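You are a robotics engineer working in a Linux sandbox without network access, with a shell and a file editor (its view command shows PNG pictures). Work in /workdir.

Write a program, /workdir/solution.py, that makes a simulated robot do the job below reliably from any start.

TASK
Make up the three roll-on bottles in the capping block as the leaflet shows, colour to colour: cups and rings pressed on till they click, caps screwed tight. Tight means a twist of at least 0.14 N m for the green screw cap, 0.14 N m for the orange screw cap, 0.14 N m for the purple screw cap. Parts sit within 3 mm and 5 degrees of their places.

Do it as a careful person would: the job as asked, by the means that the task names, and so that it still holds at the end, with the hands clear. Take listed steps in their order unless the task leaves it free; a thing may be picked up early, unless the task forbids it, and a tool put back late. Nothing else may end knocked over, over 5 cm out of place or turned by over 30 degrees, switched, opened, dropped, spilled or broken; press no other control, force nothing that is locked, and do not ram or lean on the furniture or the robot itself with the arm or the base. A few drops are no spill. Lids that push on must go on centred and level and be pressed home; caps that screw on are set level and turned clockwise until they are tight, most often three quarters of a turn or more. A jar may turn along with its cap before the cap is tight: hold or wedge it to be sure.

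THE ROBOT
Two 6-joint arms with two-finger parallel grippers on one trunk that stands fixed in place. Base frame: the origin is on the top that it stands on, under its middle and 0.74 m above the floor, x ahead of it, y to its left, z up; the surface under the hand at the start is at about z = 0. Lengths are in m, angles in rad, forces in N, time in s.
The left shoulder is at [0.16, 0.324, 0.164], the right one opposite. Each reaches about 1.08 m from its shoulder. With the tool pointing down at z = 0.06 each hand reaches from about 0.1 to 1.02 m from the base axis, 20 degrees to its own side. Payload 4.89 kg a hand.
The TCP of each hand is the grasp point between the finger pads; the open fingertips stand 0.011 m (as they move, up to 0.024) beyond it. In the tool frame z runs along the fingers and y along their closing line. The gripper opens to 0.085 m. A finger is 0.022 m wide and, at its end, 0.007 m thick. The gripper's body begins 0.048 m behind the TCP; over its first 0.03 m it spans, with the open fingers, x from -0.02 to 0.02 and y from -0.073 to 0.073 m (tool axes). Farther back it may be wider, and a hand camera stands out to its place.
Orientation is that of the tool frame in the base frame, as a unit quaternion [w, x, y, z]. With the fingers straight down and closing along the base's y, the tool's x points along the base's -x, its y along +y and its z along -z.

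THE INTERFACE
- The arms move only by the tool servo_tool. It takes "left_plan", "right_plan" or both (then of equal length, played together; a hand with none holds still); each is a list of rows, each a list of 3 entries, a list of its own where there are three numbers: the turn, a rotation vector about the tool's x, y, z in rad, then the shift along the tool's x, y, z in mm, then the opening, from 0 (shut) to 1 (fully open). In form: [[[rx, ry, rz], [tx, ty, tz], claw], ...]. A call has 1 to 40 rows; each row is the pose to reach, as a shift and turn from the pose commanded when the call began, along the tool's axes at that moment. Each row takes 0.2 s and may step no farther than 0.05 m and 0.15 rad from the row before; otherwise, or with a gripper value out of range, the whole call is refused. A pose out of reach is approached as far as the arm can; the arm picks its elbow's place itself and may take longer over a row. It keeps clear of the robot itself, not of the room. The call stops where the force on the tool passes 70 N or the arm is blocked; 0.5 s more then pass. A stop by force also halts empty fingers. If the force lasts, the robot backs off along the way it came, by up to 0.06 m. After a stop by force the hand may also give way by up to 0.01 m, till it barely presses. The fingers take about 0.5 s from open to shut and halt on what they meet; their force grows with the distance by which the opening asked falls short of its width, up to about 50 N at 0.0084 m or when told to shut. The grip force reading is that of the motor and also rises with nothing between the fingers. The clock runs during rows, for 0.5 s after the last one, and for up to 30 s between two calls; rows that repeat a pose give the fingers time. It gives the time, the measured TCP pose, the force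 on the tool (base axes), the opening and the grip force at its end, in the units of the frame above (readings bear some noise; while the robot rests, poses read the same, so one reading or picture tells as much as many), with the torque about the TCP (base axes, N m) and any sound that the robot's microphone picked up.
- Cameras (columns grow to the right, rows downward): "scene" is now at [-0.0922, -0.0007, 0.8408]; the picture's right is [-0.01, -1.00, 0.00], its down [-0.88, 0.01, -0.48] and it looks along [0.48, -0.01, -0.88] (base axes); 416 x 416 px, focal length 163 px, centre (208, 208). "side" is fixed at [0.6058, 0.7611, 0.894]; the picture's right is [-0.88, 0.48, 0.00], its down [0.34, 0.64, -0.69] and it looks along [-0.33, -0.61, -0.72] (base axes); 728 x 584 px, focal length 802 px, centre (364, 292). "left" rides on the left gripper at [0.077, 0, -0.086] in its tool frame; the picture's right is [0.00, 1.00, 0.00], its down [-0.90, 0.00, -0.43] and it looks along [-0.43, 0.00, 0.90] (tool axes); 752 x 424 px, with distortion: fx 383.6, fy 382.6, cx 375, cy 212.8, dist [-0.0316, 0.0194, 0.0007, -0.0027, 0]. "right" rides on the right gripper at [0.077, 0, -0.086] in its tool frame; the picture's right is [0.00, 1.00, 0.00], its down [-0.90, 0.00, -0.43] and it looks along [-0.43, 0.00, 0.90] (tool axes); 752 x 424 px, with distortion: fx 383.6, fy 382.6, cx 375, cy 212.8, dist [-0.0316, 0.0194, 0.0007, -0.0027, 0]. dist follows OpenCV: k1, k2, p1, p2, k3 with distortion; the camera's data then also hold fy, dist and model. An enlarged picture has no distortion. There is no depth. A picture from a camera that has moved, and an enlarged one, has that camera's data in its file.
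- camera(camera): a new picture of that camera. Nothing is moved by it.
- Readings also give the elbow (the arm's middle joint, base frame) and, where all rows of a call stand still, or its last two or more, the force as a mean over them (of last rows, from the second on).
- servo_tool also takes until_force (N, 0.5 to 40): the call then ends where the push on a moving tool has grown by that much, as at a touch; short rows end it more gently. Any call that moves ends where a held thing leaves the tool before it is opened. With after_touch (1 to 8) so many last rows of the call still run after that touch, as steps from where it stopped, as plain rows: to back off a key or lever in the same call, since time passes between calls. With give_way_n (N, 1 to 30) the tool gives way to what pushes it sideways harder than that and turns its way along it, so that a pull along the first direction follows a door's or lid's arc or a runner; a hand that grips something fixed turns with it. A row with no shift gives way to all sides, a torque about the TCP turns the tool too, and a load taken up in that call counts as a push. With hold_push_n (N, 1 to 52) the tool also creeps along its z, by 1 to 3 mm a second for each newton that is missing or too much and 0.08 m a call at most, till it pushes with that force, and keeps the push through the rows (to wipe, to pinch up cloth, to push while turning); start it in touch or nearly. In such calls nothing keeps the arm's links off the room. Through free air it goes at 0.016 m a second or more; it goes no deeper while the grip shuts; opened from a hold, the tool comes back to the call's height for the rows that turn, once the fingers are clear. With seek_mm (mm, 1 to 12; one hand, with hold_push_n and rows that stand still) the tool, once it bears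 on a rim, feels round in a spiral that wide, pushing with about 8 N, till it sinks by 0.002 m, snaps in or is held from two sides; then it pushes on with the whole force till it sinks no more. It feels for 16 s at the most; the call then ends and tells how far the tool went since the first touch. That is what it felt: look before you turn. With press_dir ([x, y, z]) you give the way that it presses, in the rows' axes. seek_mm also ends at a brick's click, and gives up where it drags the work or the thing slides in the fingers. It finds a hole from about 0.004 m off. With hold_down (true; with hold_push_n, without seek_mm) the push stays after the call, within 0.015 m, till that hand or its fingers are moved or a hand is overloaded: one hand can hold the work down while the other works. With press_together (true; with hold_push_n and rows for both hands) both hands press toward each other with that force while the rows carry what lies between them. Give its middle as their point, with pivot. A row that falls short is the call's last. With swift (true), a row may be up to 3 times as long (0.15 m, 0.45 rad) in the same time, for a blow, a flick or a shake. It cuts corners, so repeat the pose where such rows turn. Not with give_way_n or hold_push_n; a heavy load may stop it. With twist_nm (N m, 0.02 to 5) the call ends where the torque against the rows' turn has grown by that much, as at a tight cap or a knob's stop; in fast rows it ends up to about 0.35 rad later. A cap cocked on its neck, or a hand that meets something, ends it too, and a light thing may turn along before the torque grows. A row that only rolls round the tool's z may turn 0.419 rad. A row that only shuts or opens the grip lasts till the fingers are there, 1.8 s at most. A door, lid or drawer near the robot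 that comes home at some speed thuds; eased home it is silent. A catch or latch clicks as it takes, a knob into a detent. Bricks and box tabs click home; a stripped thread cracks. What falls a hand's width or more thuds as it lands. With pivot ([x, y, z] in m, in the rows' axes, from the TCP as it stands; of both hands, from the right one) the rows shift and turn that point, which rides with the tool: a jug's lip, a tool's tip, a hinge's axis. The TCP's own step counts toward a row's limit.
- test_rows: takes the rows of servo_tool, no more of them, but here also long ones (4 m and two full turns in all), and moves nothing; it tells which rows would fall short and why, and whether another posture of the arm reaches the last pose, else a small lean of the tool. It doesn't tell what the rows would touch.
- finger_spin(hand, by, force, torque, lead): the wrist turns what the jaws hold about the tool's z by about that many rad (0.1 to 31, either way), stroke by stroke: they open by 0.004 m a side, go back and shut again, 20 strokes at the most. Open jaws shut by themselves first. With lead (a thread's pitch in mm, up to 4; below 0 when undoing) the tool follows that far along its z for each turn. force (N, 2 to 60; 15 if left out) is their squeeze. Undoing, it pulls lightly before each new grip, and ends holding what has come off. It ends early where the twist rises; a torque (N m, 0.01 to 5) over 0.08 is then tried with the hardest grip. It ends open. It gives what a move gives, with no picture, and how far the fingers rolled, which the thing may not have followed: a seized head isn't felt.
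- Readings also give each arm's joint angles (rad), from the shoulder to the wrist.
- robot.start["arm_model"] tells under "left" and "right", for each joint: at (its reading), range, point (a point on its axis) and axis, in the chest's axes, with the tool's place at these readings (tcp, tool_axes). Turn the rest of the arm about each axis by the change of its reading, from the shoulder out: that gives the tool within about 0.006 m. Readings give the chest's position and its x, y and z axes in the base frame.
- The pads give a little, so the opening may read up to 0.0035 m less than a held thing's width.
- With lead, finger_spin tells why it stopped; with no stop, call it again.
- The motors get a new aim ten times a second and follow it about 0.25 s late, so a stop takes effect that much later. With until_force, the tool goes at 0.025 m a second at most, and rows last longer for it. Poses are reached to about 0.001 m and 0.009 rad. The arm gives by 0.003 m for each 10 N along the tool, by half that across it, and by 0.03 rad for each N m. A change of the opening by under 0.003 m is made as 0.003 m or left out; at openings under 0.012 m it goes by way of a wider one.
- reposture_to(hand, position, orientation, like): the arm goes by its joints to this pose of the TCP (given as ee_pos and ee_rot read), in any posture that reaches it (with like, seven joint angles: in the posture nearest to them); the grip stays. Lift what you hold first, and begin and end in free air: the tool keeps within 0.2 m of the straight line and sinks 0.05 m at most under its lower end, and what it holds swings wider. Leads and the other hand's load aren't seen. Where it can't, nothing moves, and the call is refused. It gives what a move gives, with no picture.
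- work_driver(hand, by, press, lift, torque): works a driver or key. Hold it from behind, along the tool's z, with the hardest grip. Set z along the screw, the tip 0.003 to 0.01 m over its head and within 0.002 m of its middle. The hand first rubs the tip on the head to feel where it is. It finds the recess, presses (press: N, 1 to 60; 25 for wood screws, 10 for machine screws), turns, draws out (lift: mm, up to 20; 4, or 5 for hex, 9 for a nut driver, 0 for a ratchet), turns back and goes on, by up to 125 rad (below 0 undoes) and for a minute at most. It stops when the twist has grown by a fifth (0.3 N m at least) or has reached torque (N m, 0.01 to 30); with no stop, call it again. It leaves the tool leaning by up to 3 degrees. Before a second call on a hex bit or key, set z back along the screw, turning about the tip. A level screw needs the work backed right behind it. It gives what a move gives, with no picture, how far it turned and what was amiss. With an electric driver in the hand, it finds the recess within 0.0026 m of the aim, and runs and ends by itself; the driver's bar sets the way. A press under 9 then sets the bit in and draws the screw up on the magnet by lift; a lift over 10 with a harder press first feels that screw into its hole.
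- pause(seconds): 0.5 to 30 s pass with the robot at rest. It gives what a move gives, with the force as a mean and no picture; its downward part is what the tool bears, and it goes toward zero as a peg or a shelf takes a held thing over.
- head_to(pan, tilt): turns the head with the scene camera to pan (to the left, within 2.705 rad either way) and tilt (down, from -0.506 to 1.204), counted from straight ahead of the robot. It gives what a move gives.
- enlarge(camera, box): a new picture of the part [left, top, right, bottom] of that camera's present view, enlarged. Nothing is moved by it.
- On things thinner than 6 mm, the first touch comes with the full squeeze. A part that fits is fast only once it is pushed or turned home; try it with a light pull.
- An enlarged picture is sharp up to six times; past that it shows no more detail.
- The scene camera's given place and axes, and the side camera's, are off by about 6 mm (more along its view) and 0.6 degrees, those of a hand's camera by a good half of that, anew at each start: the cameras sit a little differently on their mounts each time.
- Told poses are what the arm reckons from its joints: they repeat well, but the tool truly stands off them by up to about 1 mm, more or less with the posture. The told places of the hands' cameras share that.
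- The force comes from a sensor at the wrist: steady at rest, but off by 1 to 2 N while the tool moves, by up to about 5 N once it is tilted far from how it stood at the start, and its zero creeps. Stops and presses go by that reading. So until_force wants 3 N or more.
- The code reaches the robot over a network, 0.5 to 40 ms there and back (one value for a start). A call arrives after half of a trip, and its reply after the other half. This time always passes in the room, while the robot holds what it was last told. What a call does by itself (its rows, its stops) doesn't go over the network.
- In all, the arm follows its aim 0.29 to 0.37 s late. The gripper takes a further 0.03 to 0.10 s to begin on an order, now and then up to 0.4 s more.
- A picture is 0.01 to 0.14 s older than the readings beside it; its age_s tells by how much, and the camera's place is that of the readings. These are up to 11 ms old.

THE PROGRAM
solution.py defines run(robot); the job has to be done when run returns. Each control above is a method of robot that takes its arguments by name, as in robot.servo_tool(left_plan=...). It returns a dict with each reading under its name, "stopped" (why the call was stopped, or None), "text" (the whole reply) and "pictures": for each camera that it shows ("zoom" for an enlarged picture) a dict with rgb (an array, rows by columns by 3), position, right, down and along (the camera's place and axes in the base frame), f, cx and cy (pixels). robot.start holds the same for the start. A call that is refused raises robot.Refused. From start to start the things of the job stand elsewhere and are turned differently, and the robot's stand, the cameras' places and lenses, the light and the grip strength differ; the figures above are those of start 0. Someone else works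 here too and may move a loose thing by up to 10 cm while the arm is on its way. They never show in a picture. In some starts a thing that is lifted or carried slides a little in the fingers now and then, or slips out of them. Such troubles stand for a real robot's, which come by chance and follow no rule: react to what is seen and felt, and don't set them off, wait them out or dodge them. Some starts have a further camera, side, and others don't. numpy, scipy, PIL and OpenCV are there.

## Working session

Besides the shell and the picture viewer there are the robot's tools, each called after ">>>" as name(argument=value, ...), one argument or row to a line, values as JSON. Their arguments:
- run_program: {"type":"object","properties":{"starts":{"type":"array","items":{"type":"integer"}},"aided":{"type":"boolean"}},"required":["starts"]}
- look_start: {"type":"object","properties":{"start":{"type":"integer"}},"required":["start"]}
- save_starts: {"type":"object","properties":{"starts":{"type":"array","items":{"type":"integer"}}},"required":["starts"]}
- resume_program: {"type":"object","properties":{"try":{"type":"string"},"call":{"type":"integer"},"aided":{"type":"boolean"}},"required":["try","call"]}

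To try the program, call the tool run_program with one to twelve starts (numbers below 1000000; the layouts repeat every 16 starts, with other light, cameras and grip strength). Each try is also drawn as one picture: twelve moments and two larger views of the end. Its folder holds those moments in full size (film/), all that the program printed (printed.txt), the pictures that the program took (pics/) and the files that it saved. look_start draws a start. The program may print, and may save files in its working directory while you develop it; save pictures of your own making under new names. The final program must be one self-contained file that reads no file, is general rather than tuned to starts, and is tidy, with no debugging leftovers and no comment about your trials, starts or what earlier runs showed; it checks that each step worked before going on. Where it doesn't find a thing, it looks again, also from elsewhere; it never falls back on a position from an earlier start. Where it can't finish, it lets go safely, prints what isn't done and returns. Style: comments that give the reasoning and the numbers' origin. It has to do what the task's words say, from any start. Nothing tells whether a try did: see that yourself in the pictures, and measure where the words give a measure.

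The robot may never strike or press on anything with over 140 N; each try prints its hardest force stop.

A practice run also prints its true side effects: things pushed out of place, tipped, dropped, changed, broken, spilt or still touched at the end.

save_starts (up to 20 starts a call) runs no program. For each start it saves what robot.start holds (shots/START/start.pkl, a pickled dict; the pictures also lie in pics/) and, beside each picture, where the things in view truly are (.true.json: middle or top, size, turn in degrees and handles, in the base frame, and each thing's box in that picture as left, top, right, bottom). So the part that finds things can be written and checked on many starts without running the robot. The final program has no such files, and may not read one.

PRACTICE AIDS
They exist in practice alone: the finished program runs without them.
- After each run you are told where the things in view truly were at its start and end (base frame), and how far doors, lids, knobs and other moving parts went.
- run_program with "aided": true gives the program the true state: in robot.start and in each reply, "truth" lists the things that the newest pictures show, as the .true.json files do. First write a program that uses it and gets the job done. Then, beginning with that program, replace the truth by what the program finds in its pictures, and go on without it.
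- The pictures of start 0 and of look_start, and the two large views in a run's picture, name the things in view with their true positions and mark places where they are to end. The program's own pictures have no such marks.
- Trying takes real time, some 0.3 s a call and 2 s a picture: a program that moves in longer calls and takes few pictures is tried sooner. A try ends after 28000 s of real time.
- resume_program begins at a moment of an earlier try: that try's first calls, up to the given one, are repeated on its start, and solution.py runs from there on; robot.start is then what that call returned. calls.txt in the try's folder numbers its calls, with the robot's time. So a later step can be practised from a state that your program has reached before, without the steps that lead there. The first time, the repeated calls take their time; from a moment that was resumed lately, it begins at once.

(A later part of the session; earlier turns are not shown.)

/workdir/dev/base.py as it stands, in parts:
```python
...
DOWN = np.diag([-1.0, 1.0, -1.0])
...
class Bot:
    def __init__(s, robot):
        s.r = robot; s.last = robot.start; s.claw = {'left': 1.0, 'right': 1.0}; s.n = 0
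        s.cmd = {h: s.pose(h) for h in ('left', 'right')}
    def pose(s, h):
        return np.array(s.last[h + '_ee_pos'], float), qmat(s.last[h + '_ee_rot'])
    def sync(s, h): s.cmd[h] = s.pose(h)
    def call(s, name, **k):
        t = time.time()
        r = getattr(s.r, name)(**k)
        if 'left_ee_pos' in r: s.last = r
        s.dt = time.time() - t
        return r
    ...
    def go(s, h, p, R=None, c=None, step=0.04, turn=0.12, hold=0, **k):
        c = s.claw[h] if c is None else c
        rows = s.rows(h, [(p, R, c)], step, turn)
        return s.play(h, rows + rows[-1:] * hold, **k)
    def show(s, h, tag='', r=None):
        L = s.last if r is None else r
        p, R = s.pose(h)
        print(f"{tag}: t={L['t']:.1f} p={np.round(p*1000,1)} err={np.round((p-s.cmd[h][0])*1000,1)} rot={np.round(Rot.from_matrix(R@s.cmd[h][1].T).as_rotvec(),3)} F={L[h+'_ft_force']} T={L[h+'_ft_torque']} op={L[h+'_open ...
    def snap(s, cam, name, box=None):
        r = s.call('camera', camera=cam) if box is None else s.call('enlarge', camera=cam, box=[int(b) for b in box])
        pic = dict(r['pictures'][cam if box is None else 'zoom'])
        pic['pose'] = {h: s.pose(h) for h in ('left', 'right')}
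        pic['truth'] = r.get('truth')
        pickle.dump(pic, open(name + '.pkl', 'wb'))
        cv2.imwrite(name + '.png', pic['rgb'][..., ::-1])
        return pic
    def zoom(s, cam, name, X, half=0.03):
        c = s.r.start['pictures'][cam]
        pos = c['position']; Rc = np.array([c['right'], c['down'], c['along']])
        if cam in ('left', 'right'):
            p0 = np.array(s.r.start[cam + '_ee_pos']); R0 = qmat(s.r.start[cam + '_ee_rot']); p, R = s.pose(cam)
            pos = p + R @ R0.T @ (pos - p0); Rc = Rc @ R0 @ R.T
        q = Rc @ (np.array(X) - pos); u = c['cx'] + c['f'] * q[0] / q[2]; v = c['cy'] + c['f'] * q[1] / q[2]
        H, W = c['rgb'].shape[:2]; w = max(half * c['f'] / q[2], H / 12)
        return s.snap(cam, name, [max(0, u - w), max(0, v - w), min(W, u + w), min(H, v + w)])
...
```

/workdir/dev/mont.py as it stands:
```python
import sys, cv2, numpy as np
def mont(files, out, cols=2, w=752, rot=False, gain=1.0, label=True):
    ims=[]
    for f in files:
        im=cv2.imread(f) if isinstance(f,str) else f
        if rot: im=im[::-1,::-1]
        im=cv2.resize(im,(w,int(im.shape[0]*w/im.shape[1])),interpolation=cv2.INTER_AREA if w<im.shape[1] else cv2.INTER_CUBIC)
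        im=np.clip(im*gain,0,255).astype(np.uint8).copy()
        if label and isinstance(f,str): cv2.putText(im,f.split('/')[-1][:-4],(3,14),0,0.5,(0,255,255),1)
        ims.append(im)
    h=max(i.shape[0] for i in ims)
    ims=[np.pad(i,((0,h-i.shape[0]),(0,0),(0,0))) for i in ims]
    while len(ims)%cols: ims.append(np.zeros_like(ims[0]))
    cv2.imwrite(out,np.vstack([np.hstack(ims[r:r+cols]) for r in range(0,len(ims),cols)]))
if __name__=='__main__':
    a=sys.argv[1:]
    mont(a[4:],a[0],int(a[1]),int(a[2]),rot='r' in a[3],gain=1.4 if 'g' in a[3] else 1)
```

```bash
cd /workdir; cat runs/007_start0/log.txt; tail -5 runs/007_start0/calls.txt; python3 dev/mont.py view/a.png 2 700 n runs/007_start0/{bottle_over,cup_over,cup_touch,cup_left}.png
```

```text
grip: t=8.8 p=[434.1 319.2  75.7] err=[0.1 0.2 0.7] rot=[ 0.002 -0.004  0.003] F=[0.0, -1.0, 3.3] T=[0.15, 0.1, 0.0] op=0.0448 g=18.7 stop=None dt=3.4
over: t=15.0 p=[ 345.4 -127.8  114.9] err=[ 0.4  0.2 -0.1] rot=[ 0.002 -0.002  0.   ] F=[0.3, -0.8, -0.2] T=[0.13, 0.03, 0.01] op=0.0448 g=18.1 stop=None dt=2.2
bottle in: t=17.4 p=[ 345.7 -127.7   81.3] err=[0. 0. 0.] rot=[0. 0. 0.] F=[0.7, -1.5, 0.4] T=[0.19, 0.06, 0.01] op=0.0448 g=17.9 stop=stopped in row 9 (left hand): the force on the tool changed by as much as was asked; the commanded pose now lies on the row's line, as far along as the tool got dt=3.3
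     {"left joints allow a turn about the tool's z of": [3.84, -2.094], 'stopped in row 9 (left hand)': "the force on the tool changed by as much as was asked; the commanded pose now lies on the row's line, as far along as the tool got"} | stopped in row 9 (left hand): the force on the tool changed by as much as was asked; the commanded pose now lies on the row's line, as far along as the tool got
   truth purple roll-on bottle [0.346, -0.128, 0.054] -90.0 0 [0.014, 0.094]
   truth purple roll-on bottle [0.346, -0.128, 0.054] -90.0 0 [0.014, 0.094]
grip: t=26.5 p=[335.5 249.5  40.7] err=[-0.5 -0.5 -0.3] rot=[-0.002  0.004  0.   ] F=[0.5, -1.5, -0.3] T=[0.22, 0.07, -0.01] op=0.0285 g=18.9 stop=None dt=3.0
over: t=33.3 p=[ 345.  -127.5  125.1] err=[0.  0.5 0.1] rot=[-0.002  0.004  0.   ] F=[0.7, -1.5, 0.1] T=[0.22, 0.11, 0.02] op=0.0285 g=19.1 stop=None dt=1.8
cup touch: t=34.9 p=[ 345.6 -128.   118.9] err=[0. 0. 0.] rot=[0. 0. 0.] F=[0.3, -1.0, 0.8] T=[0.12, 0.04, 0.01] op=0.0285 g=18.6 stop=stopped in row 6 (left hand): the force on the tool changed by as much as was asked; the commanded pose now lies on the row's line, as far along as the tool got dt=2.4
     {"left joints allow a turn about the tool's z of": [3.84, -2.094], 'stopped in row 6 (left hand)': "the force on the tool changed by as much as was asked; the commanded pose now lies on the row's line, as far along as the tool got"} | stopped in row 6 (left hand): the force on the tool changed by as much as was asked; the commanded pose now lies on the row's line, as far along as the tool got
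   truth purple ball cup [0.346, -0.128, 0.096] -100.0 0 [0.086, 0.106]
cup push 0: t=36.0 p=[ 345.5 -128.   118.8] err=[-0.1  0.   0.9] rot=[-0.002 -0.006 -0.   ] F=[0.1, -1.0, 2.6] T=[0.15, 0.08, 0.0] op=0.0285 g=19.0 stop=None dt=1.7
     {"left joints allow a turn about the tool's z of": [3.84, -2.094]} | 
cup push 1: t=37.0 p=[ 345.6 -128.2  118.8] err=[ 0.  -0.2  1.9] rot=[-0.002 -0.006 -0.   ] F=[0.3, -0.6, 4.9] T=[0.12, 0.09, 0.01] op=0.0285 g=18.9 stop=None dt=2.0
     {"left joints allow a turn about the tool's z of": [3.84, -2.094]} | 
cup push 2: t=38.1 p=[ 345.2 -128.4  118.7] err=[-0.4 -0.4  2.8] rot=[-0.004 -0.008  0.   ] F=[1.1, -0.6, 6.9] T=[0.14, 0.05, 0.01] op=0.0285 g=19.5 stop=None dt=2.0
     {"left joints allow a turn about the tool's z of": [3.84, -2.094]} | 
cup push 3: t=39.1 p=[ 345.2 -128.5  118.9] err=[-0.4 -0.5  4. ] rot=[-0.004 -0.006 -0.   ] F=[-0.1, 0.1, 9.1] T=[0.16, 0.09, 0.0] op=0.0285 g=19.6 stop=None dt=1.8
     {"left joints allow a turn about the tool's z of": [3.84, -2.094]} | 
cup push 4: t=40.1 p=[ 345.6 -128.2  118.8] err=[ 0.  -0.2  4.9] rot=[-0.006 -0.008  0.   ] F=[-0.1, -1.2, 11.2] T=[0.15, 0.1, 0.01] op=0.0285 g=18.9 stop=None dt=1.8
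     {"left joints allow a turn about the tool's z of": [3.84, -2.094]} | 
cup push 5: t=41.2 p=[ 345.5 -128.6  118. ] err=[-0.1 -0.6  5.1] rot=[-0.004 -0.01   0.   ] F=[0.0, -0.3, 11.6] T=[0.2, 0.0, 0.0] op=0.0285 g=19.5 stop=None dt=1.7
     {"left joints allow a turn about the tool's z of": [3.84, -2.094]} | 
cup push 6: t=42.2 p=[ 345.7 -128.3  117.4] err=[ 0.1 -0.3  5.5] rot=[-0.006 -0.008  0.   ] F=[-0.4, -1.6, 11.9] T=[0.22, 0.02, 0.0] op=0.0285 g=19.8 stop=None dt=2.0
     {"left joints allow a turn about the tool's z of": [3.84, -2.094]} | 
cup push 7: t=43.2 p=[ 345.4 -128.5  116.8] err=[-0.2 -0.5  5.9] rot=[-0.004 -0.01   0.   ] F=[0.0, -0.1, 11.8] T=[0.19, 0.0, 0.0] op=0.0285 g=19.5 stop=None dt=2.2
     {"left joints allow a turn about the tool's z of": [3.84, -2.094]} | 
cup push 8: t=44.3 p=[ 345.8 -128.3  116.1] err=[ 0.2 -0.3  6.2] rot=[-0.004 -0.008  0.   ] F=[0.2, 0.1, 13.3] T=[0.15, 0.13, 0.01] op=0.0281 g=19.1 stop=None dt=2.2
     {"left joints allow a turn about the tool's z of": [3.84, -2.094]} | 
cup push 9: t=45.3 p=[ 345.4 -128.7  115.8] err=[-0.2 -0.7  6.9] rot=[-0.004 -0.01   0.   ] F=[0.7, 1.2, 14.8] T=[0.17, 0.12, 0.01] op=0.0281 g=18.9 stop=None dt=2.1
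     {"left joints allow a turn about the tool's z of": [3.84, -2.094]} | 
cup push 10: t=46.4 p=[ 346.  -128.3  115.6] err=[ 0.4 -0.3  7.7] rot=[-0.006 -0.01   0.   ] F=[-0.1, 0.6, 16.3] T=[0.12, 0.17, 0.02] op=0.0285 g=19.1 stop=None dt=2.2
     {"left joints allow a turn about the tool's z of": [3.84, -2.094]} | 
cup push 11: t=47.4 p=[ 345.8 -128.7  115.5] err=[ 0.2 -0.7  8.6] rot=[-0.004 -0.01   0.   ] F=[0.6, 1.6, 17.2] T=[0.19, 0.21, 0.01] op=0.0285 g=18.9 stop=None dt=2.1
     {"left joints allow a turn about the tool's z of": [3.84, -2.094]} | 
cup push 12: t=48.4 p=[ 345.8 -128.6  115.5] err=[ 0.2 -0.6  9.6] rot=[-0.006 -0.01   0.   ] F=[0.6, 0.5, 19.0] T=[0.13, 0.16, 0.0] op=0.0285 g=19.8 stop=None dt=2.4
     {"left joints allow a turn about the tool's z of": [3.84, -2.094]} | 
cup push 13: t=49.4 p=[ 345.8 -128.7  115.3] err=[ 0.2 -0.7 10.4] rot=[-0.006 -0.01   0.   ] F=[0.5, 0.7, 21.1] T=[0.12, 0.2, 0.02] op=0.0285 g=19.4 stop=None dt=2.3
     {"left joints allow a turn about the tool's z of": [3.84, -2.094]} | 
   truth purple ball cup [0.346, -0.129, 0.096] -101.0 0 [0.086, 0.106]
   truth purple ball cup [0.345, -0.128, 0.096] -101.0 0 [0.086, 0.106]
38 49.5 s camera
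39 50.5 s servo_tool
40 52.0 s servo_tool
41 53.2 s servo_tool
42 53.2 s camera
```

View /workdir/view/a.png

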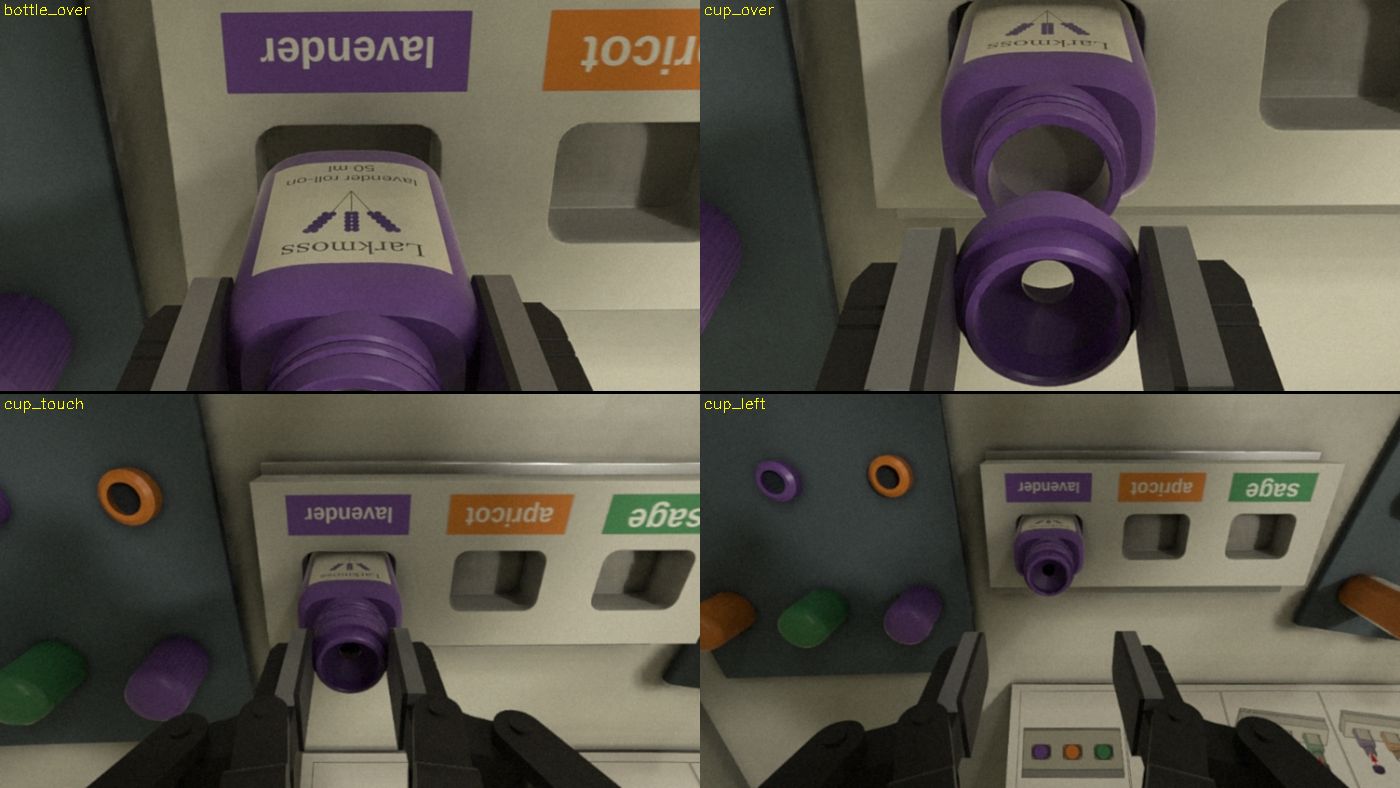

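```bash
cd /workdir; cat > dev/eh.py <<'E'
import builtins
LOG=open('log.txt','w')
def print(*a): builtins.print(*a,file=LOG,flush=True)
def tell(b,h,tag,r):
    b.show(h,tag)
    s=' / '.join(l for l in r['text'].split('\n') if not l.startswith(('left_','right_','chest','head','t:','left joints','right joints','stopped in')))[:500]
    ex=[k for k in r if not k.startswith(('left','right','chest','head','stopped')) and k not in ('text','pictures','truth','t')]
    if s or ex: print('    ',{k:r[k] for k in ex},'|',s)
def where(b,cam,name,tag):
    p=b.snap(cam,tag)
    for t in p['truth']:
        if name in t['name']: print('   truth',{k:v for k,v in t.items() if k not in('box','size')})
up=np.array([0,0,1.0])
E
cat > dev/e6.py <<'E'
def run(robot):
    b = Bot(robot)
    P=np.array([0.3452,-0.128,0]); h='left'
    b.go(h,P+0.14*up,DOWN,0.016/0.085,hold=3); b.show(h,'over')
    r=b.go(h,P+0.12*up,DOWN,step=0.002,until_force=4); tell(b,h,'touch',r)
    b.snap(h,'cup_tips')
    p=b.cmd[h][0].copy()
    for i in range(20):
        r=b.go(h,p-0.0015*(i+1)*up,DOWN,hold=1); tell(b,h,f'cup push {i}',r)
        if abs(b.last[h+'_ft_force'][2])>48: break
    b.go(h,P+0.15*up,DOWN,hold=1); where(b,h,'purple ball','cup_pressed'); b.zoom(h,'cup_pressed_z',P+0.095*up,0.03)
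    b.go(h,P+0.2*up,DOWN,0.45)
    # ball
    c=np.array([0.266,0.348,0])
    b.go(h,c+0.2*up,DOWN); b.go(h,c+0.043*up,DOWN,step=0.02,hold=1); b.snap(h,'ball_at'); b.go(h,c+0.043*up,DOWN,0.0175/0.085,hold=3); b.show(h,'grip')
    b.go(h,c+0.2*up,DOWN); b.go(h,P+0.2*up,DOWN); b.go(h,P+0.16*up,DOWN,hold=2); b.zoom(h,'ball_over',P+0.12*up,0.035)
    r=b.go(h,P+0.12*up,DOWN,step=0.002,until_force=3); tell(b,h,'ball touch',r)
    where(b,h,'ball','ball_touch')
    b.go(h,b.cmd[h][0],DOWN,0.35,hold=2); b.go(h,P+0.16*up,DOWN,hold=1); where(b,h,'ball','ball_left'); b.zoom(h,'ball_left_z',P+0.1*up,0.03)
    b.go(h,P+0.22*up,DOWN); b.go(h,[0.35,0.3,0.22],DOWN)
    # ring
    h='right'; c=np.array([0.306,-0.33,0])
    b.go(h,c+0.2*up,DOWN,0.55); b.go(h,c+0.0332*up,DOWN,step=0.02,hold=1); b.go(h,c+0.0332*up,DOWN,0.026/0.085,hold=3); b.show(h,'grip')
    b.go(h,c+0.2*up,DOWN); b.go(h,P+0.2*up,DOWN); b.go(h,P+0.16*up,DOWN,hold=2); b.zoom(h,'ring_over',P+0.12*up,0.035)
    r=b.go(h,P+0.115*up,DOWN,step=0.002,until_force=4); tell(b,h,'ring touch',r)
    where(b,h,'purple snap','ring_touch')
    b.go(h,b.cmd[h][0],DOWN,0.45,hold=2); b.go(h,P+0.16*up,DOWN,hold=1); where(b,h,'purple snap','ring_left'); b.zoom(h,'ring_left_z',P+0.1*up,0.03)
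    b.go(h,P+0.15*up,DOWN,0.0185/0.085,hold=3); b.show(h,'over')
    r=b.go(h,P+0.12*up,DOWN,step=0.002,until_force=4); tell(b,h,'touch',r)
    b.snap(h,'ring_tips')
    p=b.cmd[h][0].copy()
    for i in range(20):
        r=b.go(h,p-0.0015*(i+1)*up,DOWN,hold=1); tell(b,h,f'ring push {i}',r)
        if abs(b.last[h+'_ft_force'][2])>48: break
    b.go(h,P+0.16*up,DOWN,hold=1); where(b,h,'purple','ring_pressed'); b.zoom(h,'ring_pressed_z',P+0.1*up,0.03)
    b.go(h,P+0.2*up,DOWN,0.65)
E
cat dev/base.py dev/eh.py dev/e6.py > solution.py
```

```text
(no output)
```

>>> resume_program(
  try="007_start0",
  call=41,
  aided=true,
)

```text
start 0: the program crashed; ended at 75 s after 21 calls; force stops 0; side effects: none; picture: runs/008_start0/film.png
truly, at the start (base frame, m): green roll-on bottle middle [0.419, 0.235, 0.048], turned -92.0 degrees; roller ball middle [0.266, 0.348, 0.022], turned 170.0 degrees; orange roll-on bottle middle [0.405, 0.152, 0.048], turned -111.0 degrees; roller ball middle [0.252, 0.264, 0.022], turned 170.0 degrees; purple roll-on bottle middle [0.434, 0.319, 0.048], turned -96.0 degrees; roller ball middle [0.237, 0.181, 0.022], turned 170.0 degrees; green ball cup middle [0.321, 0.166, 0.018], turned -100.0 degrees; green snap ring middle [0.309, -0.415, 0.014], turned -88.0 degrees; green screw cap middle [0.416, -0.327, 0.03], turned -88.0 degrees; orange ball cup middle [0.35, 0.334, 0.018], turned -100.0 degrees; orange snap ring middle [0.303, -0.245, 0.014], turned -88.0 degrees; orange screw cap middle [0.418, -0.412, 0.03], turned -88.0 degrees; purple ball cup middle [0.336, 0.25, 0.018], turned -100.0 degrees; purple snap ring middle [0.306, -0.33, 0.014], turned -88.0 degrees; purple screw cap middle [0.413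, -0.242, 0.03], turned -88.0 degrees; leaflet middle [0.607, 0.042, 0.133], turned -91.0 degrees
truly, at the end (base frame, m): green roll-on bottle middle [0.419, 0.235, 0.048], turned -92.0 degrees; roller ball middle [0.266, 0.348, 0.022], turned 170.0 degrees; orange roll-on bottle middle [0.405, 0.152, 0.048], turned -111.0 degrees; roller ball middle [0.252, 0.264, 0.022], turned 170.0 degrees; purple roll-on bottle middle [0.345, -0.128, 0.054], turned -90.0 degrees; roller ball middle [0.237, 0.181, 0.022], turned 170.0 degrees; green ball cup middle [0.321, 0.166, 0.018], turned -100.0 degrees; green snap ring middle [0.309, -0.415, 0.014], turned -88.0 degrees; green screw cap middle [0.416, -0.327, 0.03], turned -88.0 degrees; orange ball cup middle [0.35, 0.334, 0.018], turned -100.0 degrees; orange snap ring middle [0.303, -0.245, 0.014], turned -88.0 degrees; orange screw cap middle [0.418, -0.412, 0.03], turned -88.0 degrees; purple ball cup middle [0.345, -0.128, 0.095], turned -101.0 degrees; purple snap ring middle [0.306, -0.33, 0.014], turned -88.0 degrees; purple screw cap middle [0.413, -0.242, 0.03], turned -88.0 degrees; capping block middle [0.345, -0.05, 0.018], turned -90.0 degrees
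Traceback (most recent call last):
  File "solution.py", line 95, in run
    b.go(h,P+0.15*up,DOWN,hold=1); where(b,h,'purple ball','cup_pressed'); b.zoom(h,'cup_pressed_z',P+0.095*up,0.03)
                                                                           ~~~~~~^^^^^^^^^^^^^^^^^^^^^^^^^^^^^^^^^^^
  File "solution.py", line 62, in zoom
    c = s.r.start['pictures'][cam]
        ~~~~~~~~~~~~~~~~~~~~~^^^^^
KeyError: 'left'
```

```bash
cd /workdir; cat runs/008_start0/log.txt; tail -4 runs/008_start0/calls.txt
python3 - <<'E'
import re
s=open('/workdir/dev/base.py').read()
a=s.index("        c = s.r.start['pictures'][cam]"); b=s.index("        q = Rc @")
s=s[:a]+"""        c = dict(cx=375, cy=212, f=383, rgb=np.zeros((424, 752))); p, R = s.pose(cam)
        pos = p + R @ [0.077, 0, -0.086]; Rc = np.array([[0, 1, 0], [-.9, 0, -.43], [-.43, 0, .9]]) @ R.T
"""+s[b:]
s=s.replace("s.claw = {'left': 1.0, 'right': 1.0}","s.claw = {h: min(1, s.last[h + '_opening'] / 0.085) for h in ('left', 'right')}")
open('/workdir/dev/base.py','w').write(s)
E
```

```text
over: t=54.8 p=[ 345.4 -128.   139.7] err=[ 0.2  0.  -0.3] rot=[ 0.004  0.002 -0.   ] F=[0.9, 0.1, 0.2] T=[-0.02, 0.13, 0.02] op=0.0155 g=0.1 stop=None dt=1.0
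touch: t=56.9 p=[ 345.4 -128.5  130.5] err=[0. 0. 0.] rot=[0. 0. 0.] F=[0.6, -0.6, 0.8] T=[0.07, 0.1, 0.01] op=0.0155 g=0.0 stop=stopped in row 8 (left hand): the force on the tool changed by as much as was asked; the commanded pose now lies on the row's line, as far along as the tool got dt=2.1
cup push 0: t=58.1 p=[ 345.4 -128.5  130.5] err=[0.  0.  1.5] rot=[0.004 0.002 0.   ] F=[0.5, -0.5, 2.1] T=[0.06, 0.1, 0.01] op=0.0155 g=0.1 stop=None dt=1.9
cup push 1: t=59.1 p=[ 345.6 -128.7  130.3] err=[ 0.2 -0.2  2.8] rot=[0.004 0.002 0.   ] F=[0.0, 0.1, 6.5] T=[0.08, 0.1, 0.02] op=0.0155 g=0.0 stop=None dt=1.9
cup push 2: t=60.1 p=[ 345.8 -128.7  130.2] err=[ 0.4 -0.2  4.2] rot=[ 0.002 -0.     0.   ] F=[-0.2, 0.5, 9.2] T=[0.09, 0.13, 0.01] op=0.0155 g=0.2 stop=None dt=1.7
cup push 3: t=61.2 p=[ 345.3 -128.4  130.1] err=[-0.1  0.1  5.6] rot=[-0.002 -0.002  0.   ] F=[0.5, -0.8, 13.3] T=[0.08, 0.11, 0.01] op=0.0155 g=0.0 stop=None dt=1.7
cup push 4: t=62.2 p=[ 345.7 -128.9  130. ] err=[ 0.3 -0.4  7. ] rot=[-0.    -0.002  0.   ] F=[0.0, 1.0, 15.2] T=[0.11, 0.24, 0.01] op=0.0159 g=0.9 stop=None dt=1.8
cup push 5: t=63.2 p=[ 345.5 -128.7  129.1] err=[ 0.1 -0.2  7.6] rot=[-0.    -0.002  0.   ] F=[-1.5, 1.7, 17.5] T=[0.16, 0.11, 0.02] op=0.0159 g=1.3 stop=None dt=1.7
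     {'heard': 'snap'} | heard: snap
cup push 6: t=64.3 p=[ 345.8 -128.5  129. ] err=[0.4 0.  9. ] rot=[-0.002 -0.002  0.   ] F=[-1.7, 0.6, 20.3] T=[0.1, 0.13, 0.01] op=0.0159 g=1.6 stop=None dt=1.7
cup push 7: t=65.3 p=[ 345.5 -128.5  129. ] err=[ 0.1  0.  10.5] rot=[-0.004 -0.004  0.   ] F=[-0.8, 0.1, 22.1] T=[0.1, 0.09, 0.01] op=0.0159 g=1.3 stop=None dt=1.7
cup push 8: t=66.3 p=[ 346.  -128.7  128.9] err=[ 0.6 -0.2 11.9] rot=[-0.004 -0.002  0.   ] F=[-2.2, 0.9, 26.7] T=[0.13, 0.1, 0.01] op=0.0163 g=2.0 stop=None dt=2.1
cup push 9: t=67.4 p=[ 345.8 -128.8  128.8] err=[ 0.4 -0.3 13.3] rot=[-0.004 -0.004  0.   ] F=[-1.7, 1.0, 28.7] T=[0.17, 0.09, 0.01] op=0.0159 g=2.1 stop=None dt=2.2
cup push 10: t=68.4 p=[ 345.8 -129.   128.8] err=[ 0.4 -0.5 14.8] rot=[-0.004 -0.006  0.   ] F=[-2.0, 2.1, 33.2] T=[0.18, 0.12, 0.01] op=0.0163 g=2.9 stop=None dt=2.3
cup push 11: t=69.5 p=[ 345.8 -129.1  128.7] err=[ 0.4 -0.6 16.2] rot=[-0.002 -0.006  0.   ] F=[-2.3, 2.5, 35.5] T=[0.25, 0.11, -0.01] op=0.0163 g=3.1 stop=None dt=2.8
cup push 12: t=70.5 p=[ 345.8 -129.2  128.7] err=[ 0.4 -0.7 17.7] rot=[-0.002 -0.006 -0.002] F=[-3.0, 3.4, 40.1] T=[0.31, 0.11, -0.01] op=0.0166 g=4.3 stop=None dt=2.7
cup push 13: t=71.5 p=[ 346.2 -129.3  128.5] err=[ 0.8 -0.8 19. ] rot=[-0.002 -0.006 -0.002] F=[-3.2, 4.2, 42.1] T=[0.3, 0.17, 0.0] op=0.0166 g=4.3 stop=None dt=2.7
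cup push 14: t=72.6 p=[ 346.3 -129.4  128.4] err=[ 0.9 -0.9 20.4] rot=[-0.    -0.006 -0.002] F=[-4.0, 5.0, 46.6] T=[0.37, 0.16, -0.01] op=0.0166 g=5.4 stop=None dt=2.4
cup push 15: t=74.2 p=[ 346.4 -128.9  128.6] err=[ 1.  -0.4 22.1] rot=[-0.006 -0.004 -0.002] F=[-4.0, 5.5, 49.1] T=[0.34, 0.25, -0.02] op=0.0155 g=12.5 stop=None dt=3.7
   truth {'name': 'purple ball cup', 'centre': [0.345, -0.128, 0.095], 'yaw': -101.0, 'tilt': 0, 'foot_top_z': [0.085, 0.105]}
59 72.6 s servo_tool
60 74.2 s servo_tool
61 75.2 s servo_tool
62 75.2 s camera
```

```bash
cd /workdir; python3 - <<'E'
s=open('dev/e6.py').read()
a=s.index("    b.go(h,P+0.14*up"); b=s.index("    b.go(h,P+0.15*up,DOWN,hold=1); where")
s=s[:a]+s[b:]
s=s.replace("for i in range(20):\n        r=b.go(h,p-0.0015*(i+1)*up,DOWN,hold=1); tell(b,h,f'ring push {i}',r)\n        if abs(b.last[h+'_ft_force'][2])>48: break","for i in range(20):\n        r=b.go(h,p-0.0015*(i+1)*up,DOWN,hold=1); tell(b,h,f'ring push {i}',r)\n        if abs(b.last[h+'_ft_force'][2])>48 or r.get('heard'): break")
open('dev/e6.py','w').write(s)
E
cat dev/base.py dev/eh.py dev/e6.py > solution.py
```

```text
(no output)
```

>>> resume_program(
  try="008_start0",
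  call=61,
  aided=true,
)

```text
start 0: the program ran to its end; ended at 133 s after 48 calls; force stops 0; side effects: none; picture: runs/009_start0/film.png
truly, at the start (base frame, m): green roll-on bottle middle [0.419, 0.235, 0.048], turned -92.0 degrees; roller ball middle [0.266, 0.348, 0.022], turned 170.0 degrees; orange roll-on bottle middle [0.405, 0.152, 0.048], turned -111.0 degrees; roller ball middle [0.252, 0.264, 0.022], turned 170.0 degrees; purple roll-on bottle middle [0.434, 0.319, 0.048], turned -96.0 degrees; roller ball middle [0.237, 0.181, 0.022], turned 170.0 degrees; green ball cup middle [0.321, 0.166, 0.018], turned -100.0 degrees; green snap ring middle [0.309, -0.415, 0.014], turned -88.0 degrees; green screw cap middle [0.416, -0.327, 0.03], turned -88.0 degrees; orange ball cup middle [0.35, 0.334, 0.018], turned -100.0 degrees; orange snap ring middle [0.303, -0.245, 0.014], turned -88.0 degrees; orange screw cap middle [0.418, -0.412, 0.03], turned -88.0 degrees; purple ball cup middle [0.336, 0.25, 0.018], turned -100.0 degrees; purple snap ring middle [0.306, -0.33, 0.014], turned -88.0 degrees; purple screw cap middle [0.413, -0.242, 0.03], turned -88.0 degrees; leaflet middle [0.607, 0.042, 0.133], turned -91.0 degrees
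truly, at the end (base frame, m): green roll-on bottle middle [0.419, 0.235, 0.048], turned -92.0 degrees; roller ball middle [0.266, 0.348, 0.022], turned 170.0 degrees; orange roll-on bottle middle [0.405, 0.152, 0.048], turned -111.0 degrees; roller ball middle [0.252, 0.264, 0.022], turned 170.0 degrees; purple roll-on bottle middle [0.346, -0.128, 0.054], turned -90.0 degrees; roller ball middle [0.237, 0.181, 0.022], turned 170.0 degrees; green ball cup middle [0.321, 0.166, 0.018], turned -100.0 degrees; green snap ring middle [0.309, -0.415, 0.014], turned -88.0 degrees; green screw cap middle [0.416, -0.327, 0.03], turned -88.0 degrees; orange ball cup middle [0.35, 0.334, 0.018], turned -100.0 degrees; orange snap ring middle [0.303, -0.245, 0.014], turned -88.0 degrees; orange screw cap middle [0.418, -0.412, 0.03], turned -88.0 degrees; purple ball cup middle [0.346, -0.128, 0.095], turned -101.0 degrees; purple snap ring middle [0.346, -0.128, 0.105], turned -88.0 degrees; purple screw cap middle [0.413, -0.242, 0.03], turned -88.0 degrees; capping block middle [0.345, -0.05, 0.018], turned -90.0 degrees
```

```bash
cd /workdir; cut -c1-210 runs/009_start0/log.txt; tail -3 runs/009_start0/calls.txt; cd runs/009_start0; python3 ../../dev/mont.py ../../view/a.png 3 520 n cup_pressed_z.png ball_at.png ball_over.png ball_left_z.png ring_over.png ring_touch.png ring_left_z.png ring_tips.png ring_pressed_z.png
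```

```text
   truth {'name': 'purple ball cup', 'centre': [0.345, -0.128, 0.095], 'yaw': -101.0, 'tilt': 0, 'foot_top_z': [0.085, 0.105]}
grip: t=84.3 p=[266.  348.3  95.9] err=[ 0.   0.3 52.9] rot=[ 0.004 -0.004 -0.002] F=[0.9, -0.5, -0.3] T=[0.07, 0.12, 0.02] op=0.0181 g=0.2 stop=None dt=1.2
ball touch: t=95.4 p=[ 345.4 -127.9  173.5] err=[ 0.2  0.1 53.5] rot=[ 0.004 -0.004 -0.002] F=[0.7, -0.8, -0.4] T=[0.11, 0.1, 0.01] op=0.0181 g=0.2 stop=None dt=3.3
   truth {'name': 'roller ball', 'centre': [0.266, 0.348, 0.022], 'yaw': 170.0, 'tilt': 0, 'foot_top_z': [0.012, 0.032]}
   truth {'name': 'roller ball', 'centre': [0.252, 0.264, 0.022], 'yaw': 170.0, 'tilt': 0, 'foot_top_z': [0.012, 0.032]}
   truth {'name': 'roller ball', 'centre': [0.237, 0.181, 0.022], 'yaw': 170.0, 'tilt': 0, 'foot_top_z': [0.012, 0.032]}
   truth {'name': 'green ball cup', 'centre': [0.321, 0.166, 0.018], 'yaw': -100.0, 'tilt': 0, 'foot_top_z': [0.008, 0.028]}
   truth {'name': 'orange ball cup', 'centre': [0.35, 0.334, 0.018], 'yaw': -100.0, 'tilt': 0, 'foot_top_z': [0.008, 0.028]}
   truth {'name': 'purple ball cup', 'centre': [0.345, -0.128, 0.095], 'yaw': -101.0, 'tilt': 0, 'foot_top_z': [0.085, 0.105]}
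   truth {'name': 'roller ball', 'centre': [0.266, 0.348, 0.022], 'yaw': 170.0, 'tilt': 0, 'foot_top_z': [0.012, 0.032]}
   truth {'name': 'roller ball', 'centre': [0.252, 0.264, 0.022], 'yaw': 170.0, 'tilt': 0, 'foot_top_z': [0.012, 0.032]}
   truth {'name': 'roller ball', 'centre': [0.237, 0.181, 0.022], 'yaw': 170.0, 'tilt': 0, 'foot_top_z': [0.012, 0.032]}
   truth {'name': 'green ball cup', 'centre': [0.321, 0.166, 0.018], 'yaw': -100.0, 'tilt': 0, 'foot_top_z': [0.008, 0.028]}
   truth {'name': 'orange ball cup', 'centre': [0.35, 0.334, 0.018], 'yaw': -100.0, 'tilt': 0, 'foot_top_z': [0.008, 0.028]}
   truth {'name': 'purple ball cup', 'centre': [0.345, -0.128, 0.095], 'yaw': -101.0, 'tilt': 0, 'foot_top_z': [0.085, 0.105]}
grip: t=107.4 p=[ 306.  -329.4   33.3] err=[0.  0.6 0.1] rot=[-0.002 -0.002  0.004] F=[0.7, 0.4, 0.3] T=[-0.04, 0.11, -0.02] op=0.0292 g=19.0 stop=None dt=3.1
ring touch: t=116.7 p=[ 345.2 -127.6  126.5] err=[0. 0. 0.] rot=[0. 0. 0.] F=[0.5, 0.6, 1.2] T=[-0.06, 0.09, 0.0] op=0.0292 g=18.7 stop=stopped in row 19 (right hand): the force on the tool changed by as much a
   truth {'name': 'purple snap ring', 'centre': [0.345, -0.128, 0.106], 'yaw': -88.0, 'tilt': 0, 'foot_top_z': [0.101, 0.112]}
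   truth {'name': 'purple snap ring', 'centre': [0.345, -0.128, 0.106], 'yaw': -88.0, 'tilt': 0, 'foot_top_z': [0.101, 0.112]}
over: t=120.6 p=[ 345.1 -128.5  149.5] err=[-0.1 -0.5 -0.5] rot=[ 0.004  0.002 -0.006] F=[0.5, 0.3, 0.6] T=[-0.04, 0.08, 0.01] op=0.0185 g=0.0 stop=None dt=1.1
touch: t=123.0 p=[ 345.6 -128.2  136.4] err=[0. 0. 0.] rot=[0. 0. 0.] F=[0.3, 0.5, 0.7] T=[-0.06, 0.06, -0.01] op=0.0185 g=0.1 stop=stopped in row 10 (right hand): the force on the tool changed by as much as wa
ring push 0: t=124.0 p=[ 345.4 -127.9  136.3] err=[-0.2  0.3  1.4] rot=[-0.002 -0.002  0.004] F=[0.9, 0.2, 5.3] T=[-0.05, 0.06, -0.01] op=0.0185 g=0.2 stop=None dt=1.8
ring push 1: t=125.1 p=[ 345.8 -127.7  136.2] err=[0.2 0.5 2.8] rot=[-0.002 -0.002  0.004] F=[-0.2, 0.4, 7.3] T=[-0.05, 0.02, 0.01] op=0.0185 g=0.6 stop=None dt=1.5
ring push 2: t=126.1 p=[ 346.  -127.8  136.1] err=[0.4 0.4 4.2] rot=[ 0.    -0.002  0.004] F=[-0.3, 0.3, 10.5] T=[-0.03, 0.09, 0.02] op=0.0185 g=0.5 stop=None dt=1.6
ring push 3: t=127.2 p=[ 346. -128.  136.] err=[0.4 0.2 5.6] rot=[ 0.002 -0.004  0.004] F=[0.0, 0.8, 15.0] T=[0.04, 0.11, 0.01] op=0.0185 g=0.4 stop=None dt=1.5
ring push 4: t=128.2 p=[ 346.1 -127.7  135.8] err=[0.5 0.5 6.9] rot=[ 0.    -0.006  0.004] F=[0.2, -0.5, 18.1] T=[-0.01, 0.13, 0.02] op=0.0189 g=1.8 stop=None dt=1.7
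ring push 5: t=129.2 p=[ 346.3 -127.8  135.7] err=[0.7 0.4 8.3] rot=[ 0.002 -0.006  0.004] F=[-0.3, 0.8, 20.7] T=[-0.03, 0.16, 0.02] op=0.0189 g=1.4 stop=None dt=1.6
ring push 6: t=130.3 p=[ 346.8 -127.9  135.5] err=[1.2 0.3 9.6] rot=[ 0.002 -0.006  0.004] F=[-1.6, 0.7, 25.5] T=[-0.04, 0.06, 0.01] op=0.0189 g=2.3 stop=None dt=1.6
ring push 7: t=131.3 p=[ 346.3 -127.8  134.7] err=[ 0.7  0.4 10.3] rot=[ 0.004 -0.008  0.004] F=[-1.2, 0.2, 25.7] T=[0.05, 0.14, 0.0] op=0.0192 g=3.0 stop=None dt=1.7
     {'heard': 'snap'} | heard: snap
   truth {'name': 'purple roll-on bottle', 'centre': [0.346, -0.128, 0.054], 'yaw': -90.0, 'tilt': 0, 'foot_top_z': [0.014, 0.094]}
   truth {'name': 'purple ball cup', 'centre': [0.346, -0.128, 0.095], 'yaw': -101.0, 'tilt': 0, 'foot_top_z': [0.085, 0.105]}
   truth {'name': 'purple snap ring', 'centre': [0.346, -0.128, 0.105], 'yaw': -88.0, 'tilt': 0, 'foot_top_z': [0.1, 0.111]}
   truth {'name': 'purple screw cap', 'centre': [0.413, -0.242, 0.03], 'yaw': -88.0, 'tilt': 0, 'foot_top_z': [0.008, 0.052]}
107 132.3 s camera
108 132.4 s enlarge
109 133.4 s servo_tool
```

View /workdir/view/a.png

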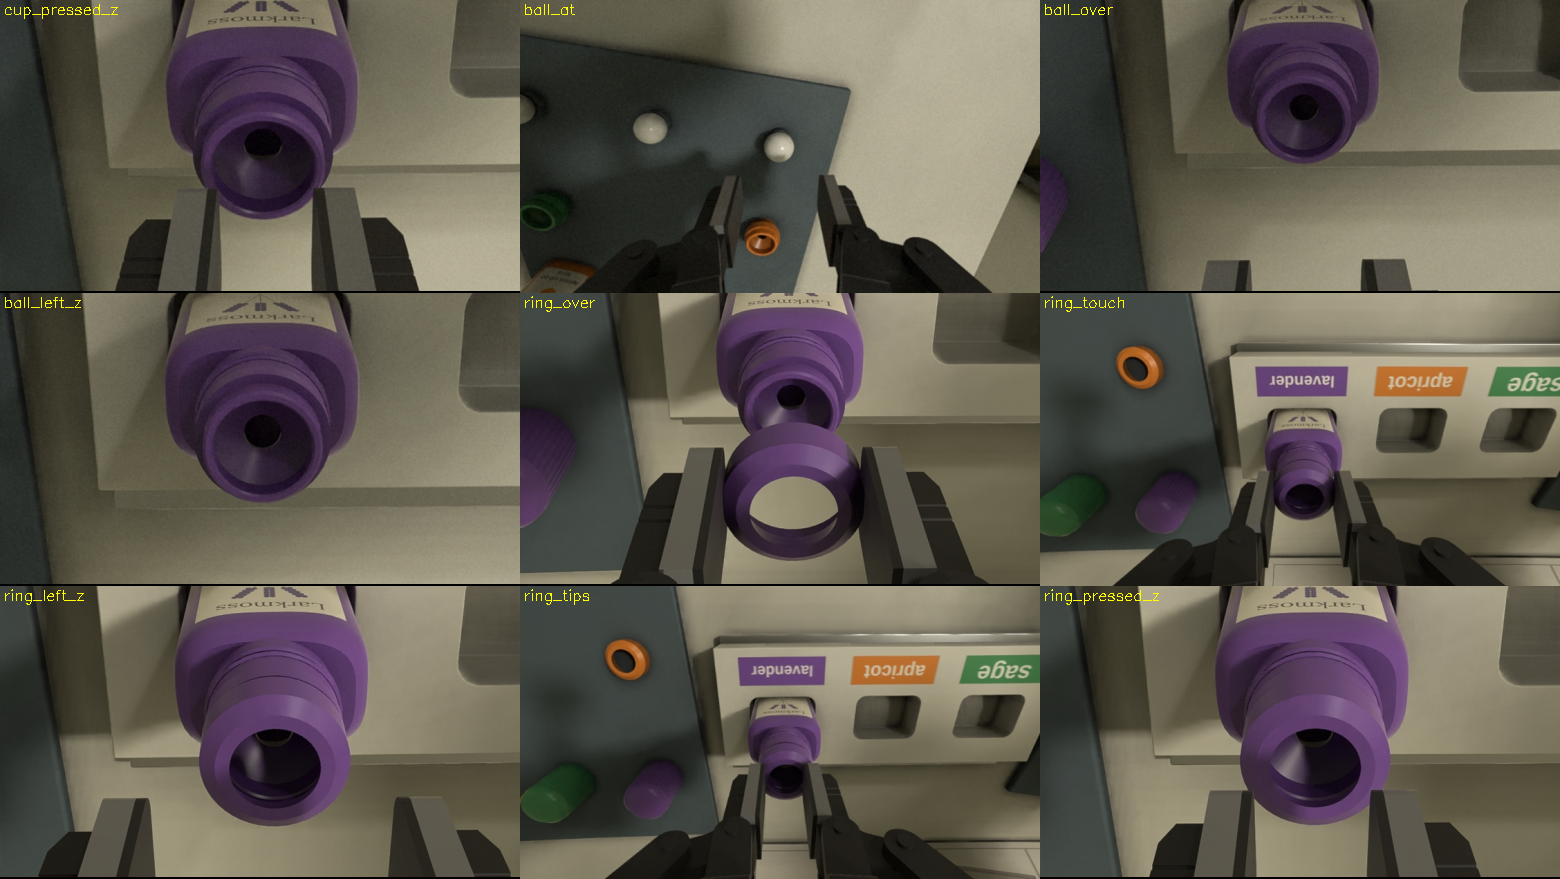

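```bash
cd /workdir; cat > dev/e7.py <<'E'
def run(robot):
    b = Bot(robot)
    P=np.array([0.3454,-0.128,0]); h='left'
    b.go(h,P+0.2*up,DOWN,0.45)
    c=np.array([0.266,0.348,0])
    r=b.go(h,c+0.2*up,DOWN); tell(b,h,'above',r); r=b.go(h,c+0.06*up,DOWN,step=0.02,hold=1); tell(b,h,'short',r); print(r['text'])
    r=b.call('servo_tool',left_plan=[[[0,0,0],[0,0,0],0.45]]); tell(b,h,'zero',r)
    b.sync(h); b.go(h,c+0.2*up,DOWN); b.show(h,'back'); b.sync(h)
    c=np.array([0.252,0.264,0])
    b.go(h,c+0.2*up,DOWN); b.go(h,c+0.043*up,DOWN,step=0.02,hold=1); b.snap(h,'ball_at'); b.go(h,c+0.043*up,DOWN,0.0175/0.085,hold=3); b.show(h,'grip')
    b.go(h,c+0.2*up,DOWN); b.go(h,P+0.2*up,DOWN); b.go(h,P+0.16*up,DOWN,hold=2); b.zoom(h,'ball_over',P+0.12*up,0.035)
    r=b.go(h,P+0.12*up,DOWN,step=0.002,until_force=3); tell(b,h,'ball touch',r)
    where(b,h,'roller','ball_touch')
    b.go(h,b.cmd[h][0],DOWN,0.35,hold=2); b.go(h,P+0.16*up,DOWN,hold=1); where(b,h,'roller','ball_left'); b.zoom(h,'ball_left_z',P+0.1*up,0.03)
    b.go(h,P+0.22*up,DOWN); b.go(h,[0.35,0.3,0.22],DOWN)
    h='right'; c=np.array([0.306,-0.33,0])
    b.go(h,c+0.2*up,DOWN,0.55); b.go(h,c+0.0332*up,DOWN,step=0.02,hold=1); b.go(h,c+0.0332*up,DOWN,0.026/0.085,hold=3); b.show(h,'grip')
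    b.go(h,c+0.2*up,DOWN); b.go(h,P+0.2*up,DOWN); b.go(h,P+0.16*up,DOWN,hold=2); b.zoom(h,'ring_over',P+0.12*up,0.035)
    r=b.go(h,P+0.115*up,DOWN,step=0.002,until_force=4); tell(b,h,'ring touch',r)
    where(b,h,'purple snap','ring_touch')
    b.go(h,b.cmd[h][0],DOWN,0.45,hold=2); b.go(h,P+0.16*up,DOWN,hold=1); where(b,h,'purple snap','ring_left'); b.zoom(h,'ring_left_z',P+0.1*up,0.03)
    b.go(h,P+0.15*up,DOWN,0.0185/0.085,hold=3); b.show(h,'over')
    r=b.go(h,P+0.12*up,DOWN,step=0.002,until_force=4); tell(b,h,'touch',r)
    for f in (15,30,45):
        r=b.go(h,b.cmd[h][0],DOWN,hold=4,hold_push_n=f); tell(b,h,f'ring push {f}',r)
        if r.get('heard'): break
    r=b.call('servo_tool',right_plan=[[[0,0,0],[0,0,0],b.claw[h]]]); tell(b,h,'zero',r)
    b.sync(h)
    b.go(h,P+0.17*up,DOWN,hold=1); b.show(h,'up'); b.sync(h); where(b,h,'purple','ring_pressed'); b.zoom(h,'ring_pressed_z',P+0.1*up,0.03)
    b.go(h,P+0.2*up,DOWN,0.65)
    c=np.array([0.413,-0.242,0])
    b.go(h,c+0.2*up,DOWN); b.go(h,c+0.051*up,DOWN,step=0.02,hold=1); b.go(h,c+0.051*up,DOWN,0.033/0.085,hold=3); b.show(h,'grip')
    b.go(h,c+0.2*up,DOWN); b.go(h,P+0.2*up,DOWN); b.go(h,P+0.19*up,DOWN,hold=2); b.zoom(h,'cap_over',P+0.13*up,0.045)
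    b.go(h,P+0.15*up,DOWN,hold=1,step=0.01)
    r=b.go(h,P+0.12*up,DOWN,step=0.002,until_force=4); tell(b,h,'cap touch',r)
    where(b,h,'purple scr','cap_touch')
    r=b.call('pause',seconds=0.5); tell(b,h,'pause',r); print(r['text'])
E
cat dev/base.py dev/eh.py dev/e7.py > solution.py
```

```text
(no output)
```

>>> resume_program(
  try="008_start0",
  call=61,
  aided=true,
)

```text
start 0: the program ran to its end; ended at 148 s after 54 calls; force stops 0; side effects: rollon cap2 is still touched; picture: runs/010_start0/film.png
truly, at the start (base frame, m): green roll-on bottle middle [0.419, 0.235, 0.048], turned -92.0 degrees; roller ball middle [0.266, 0.348, 0.022], turned 170.0 degrees; orange roll-on bottle middle [0.405, 0.152, 0.048], turned -111.0 degrees; roller ball middle [0.252, 0.264, 0.022], turned 170.0 degrees; purple roll-on bottle middle [0.434, 0.319, 0.048], turned -96.0 degrees; roller ball middle [0.237, 0.181, 0.022], turned 170.0 degrees; green ball cup middle [0.321, 0.166, 0.018], turned -100.0 degrees; green snap ring middle [0.309, -0.415, 0.014], turned -88.0 degrees; green screw cap middle [0.416, -0.327, 0.03], turned -88.0 degrees; orange ball cup middle [0.35, 0.334, 0.018], turned -100.0 degrees; orange snap ring middle [0.303, -0.245, 0.014], turned -88.0 degrees; orange screw cap middle [0.418, -0.412, 0.03], turned -88.0 degrees; purple ball cup middle [0.336, 0.25, 0.018], turned -100.0 degrees; purple snap ring middle [0.306, -0.33, 0.014], turned -88.0 degrees; purple screw cap middle [0.413, -0.242, 0.03], turned -88.0 degrees; leaflet middle [0.607, 0.042, 0.133], turned -91.0 degrees
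truly, at the end (base frame, m): green roll-on bottle middle [0.419, 0.235, 0.048], turned -92.0 degrees; roller ball middle [0.266, 0.348, 0.022], turned 170.0 degrees; orange roll-on bottle middle [0.405, 0.151, 0.048], turned -111.0 degrees; roller ball middle [0.346, -0.128, 0.105], turned 170.0 degrees; purple roll-on bottle middle [0.346, -0.128, 0.054], turned -90.0 degrees; roller ball middle [0.237, 0.18, 0.022], turned 170.0 degrees; green ball cup middle [0.321, 0.166, 0.018], turned -100.0 degrees; green screw cap middle [0.416, -0.327, 0.03], turned -88.0 degrees; orange ball cup middle [0.35, 0.334, 0.018], turned -100.0 degrees; orange snap ring middle [0.303, -0.245, 0.014], turned -88.0 degrees; orange screw cap middle [0.418, -0.412, 0.03], turned -88.0 degrees; purple ball cup middle [0.346, -0.128, 0.095], turned -101.0 degrees; purple snap ring middle [0.346, -0.128, 0.105], turned -87.0 degrees; purple screw cap middle [0.346, -0.128, 0.108], turned -88.0 degrees; capping block middle [0.345, -0.05, 0.018], turned -90.0 degrees; parts board middle [0.336, 0.25, 0.007], turned -100.0 degrees
```

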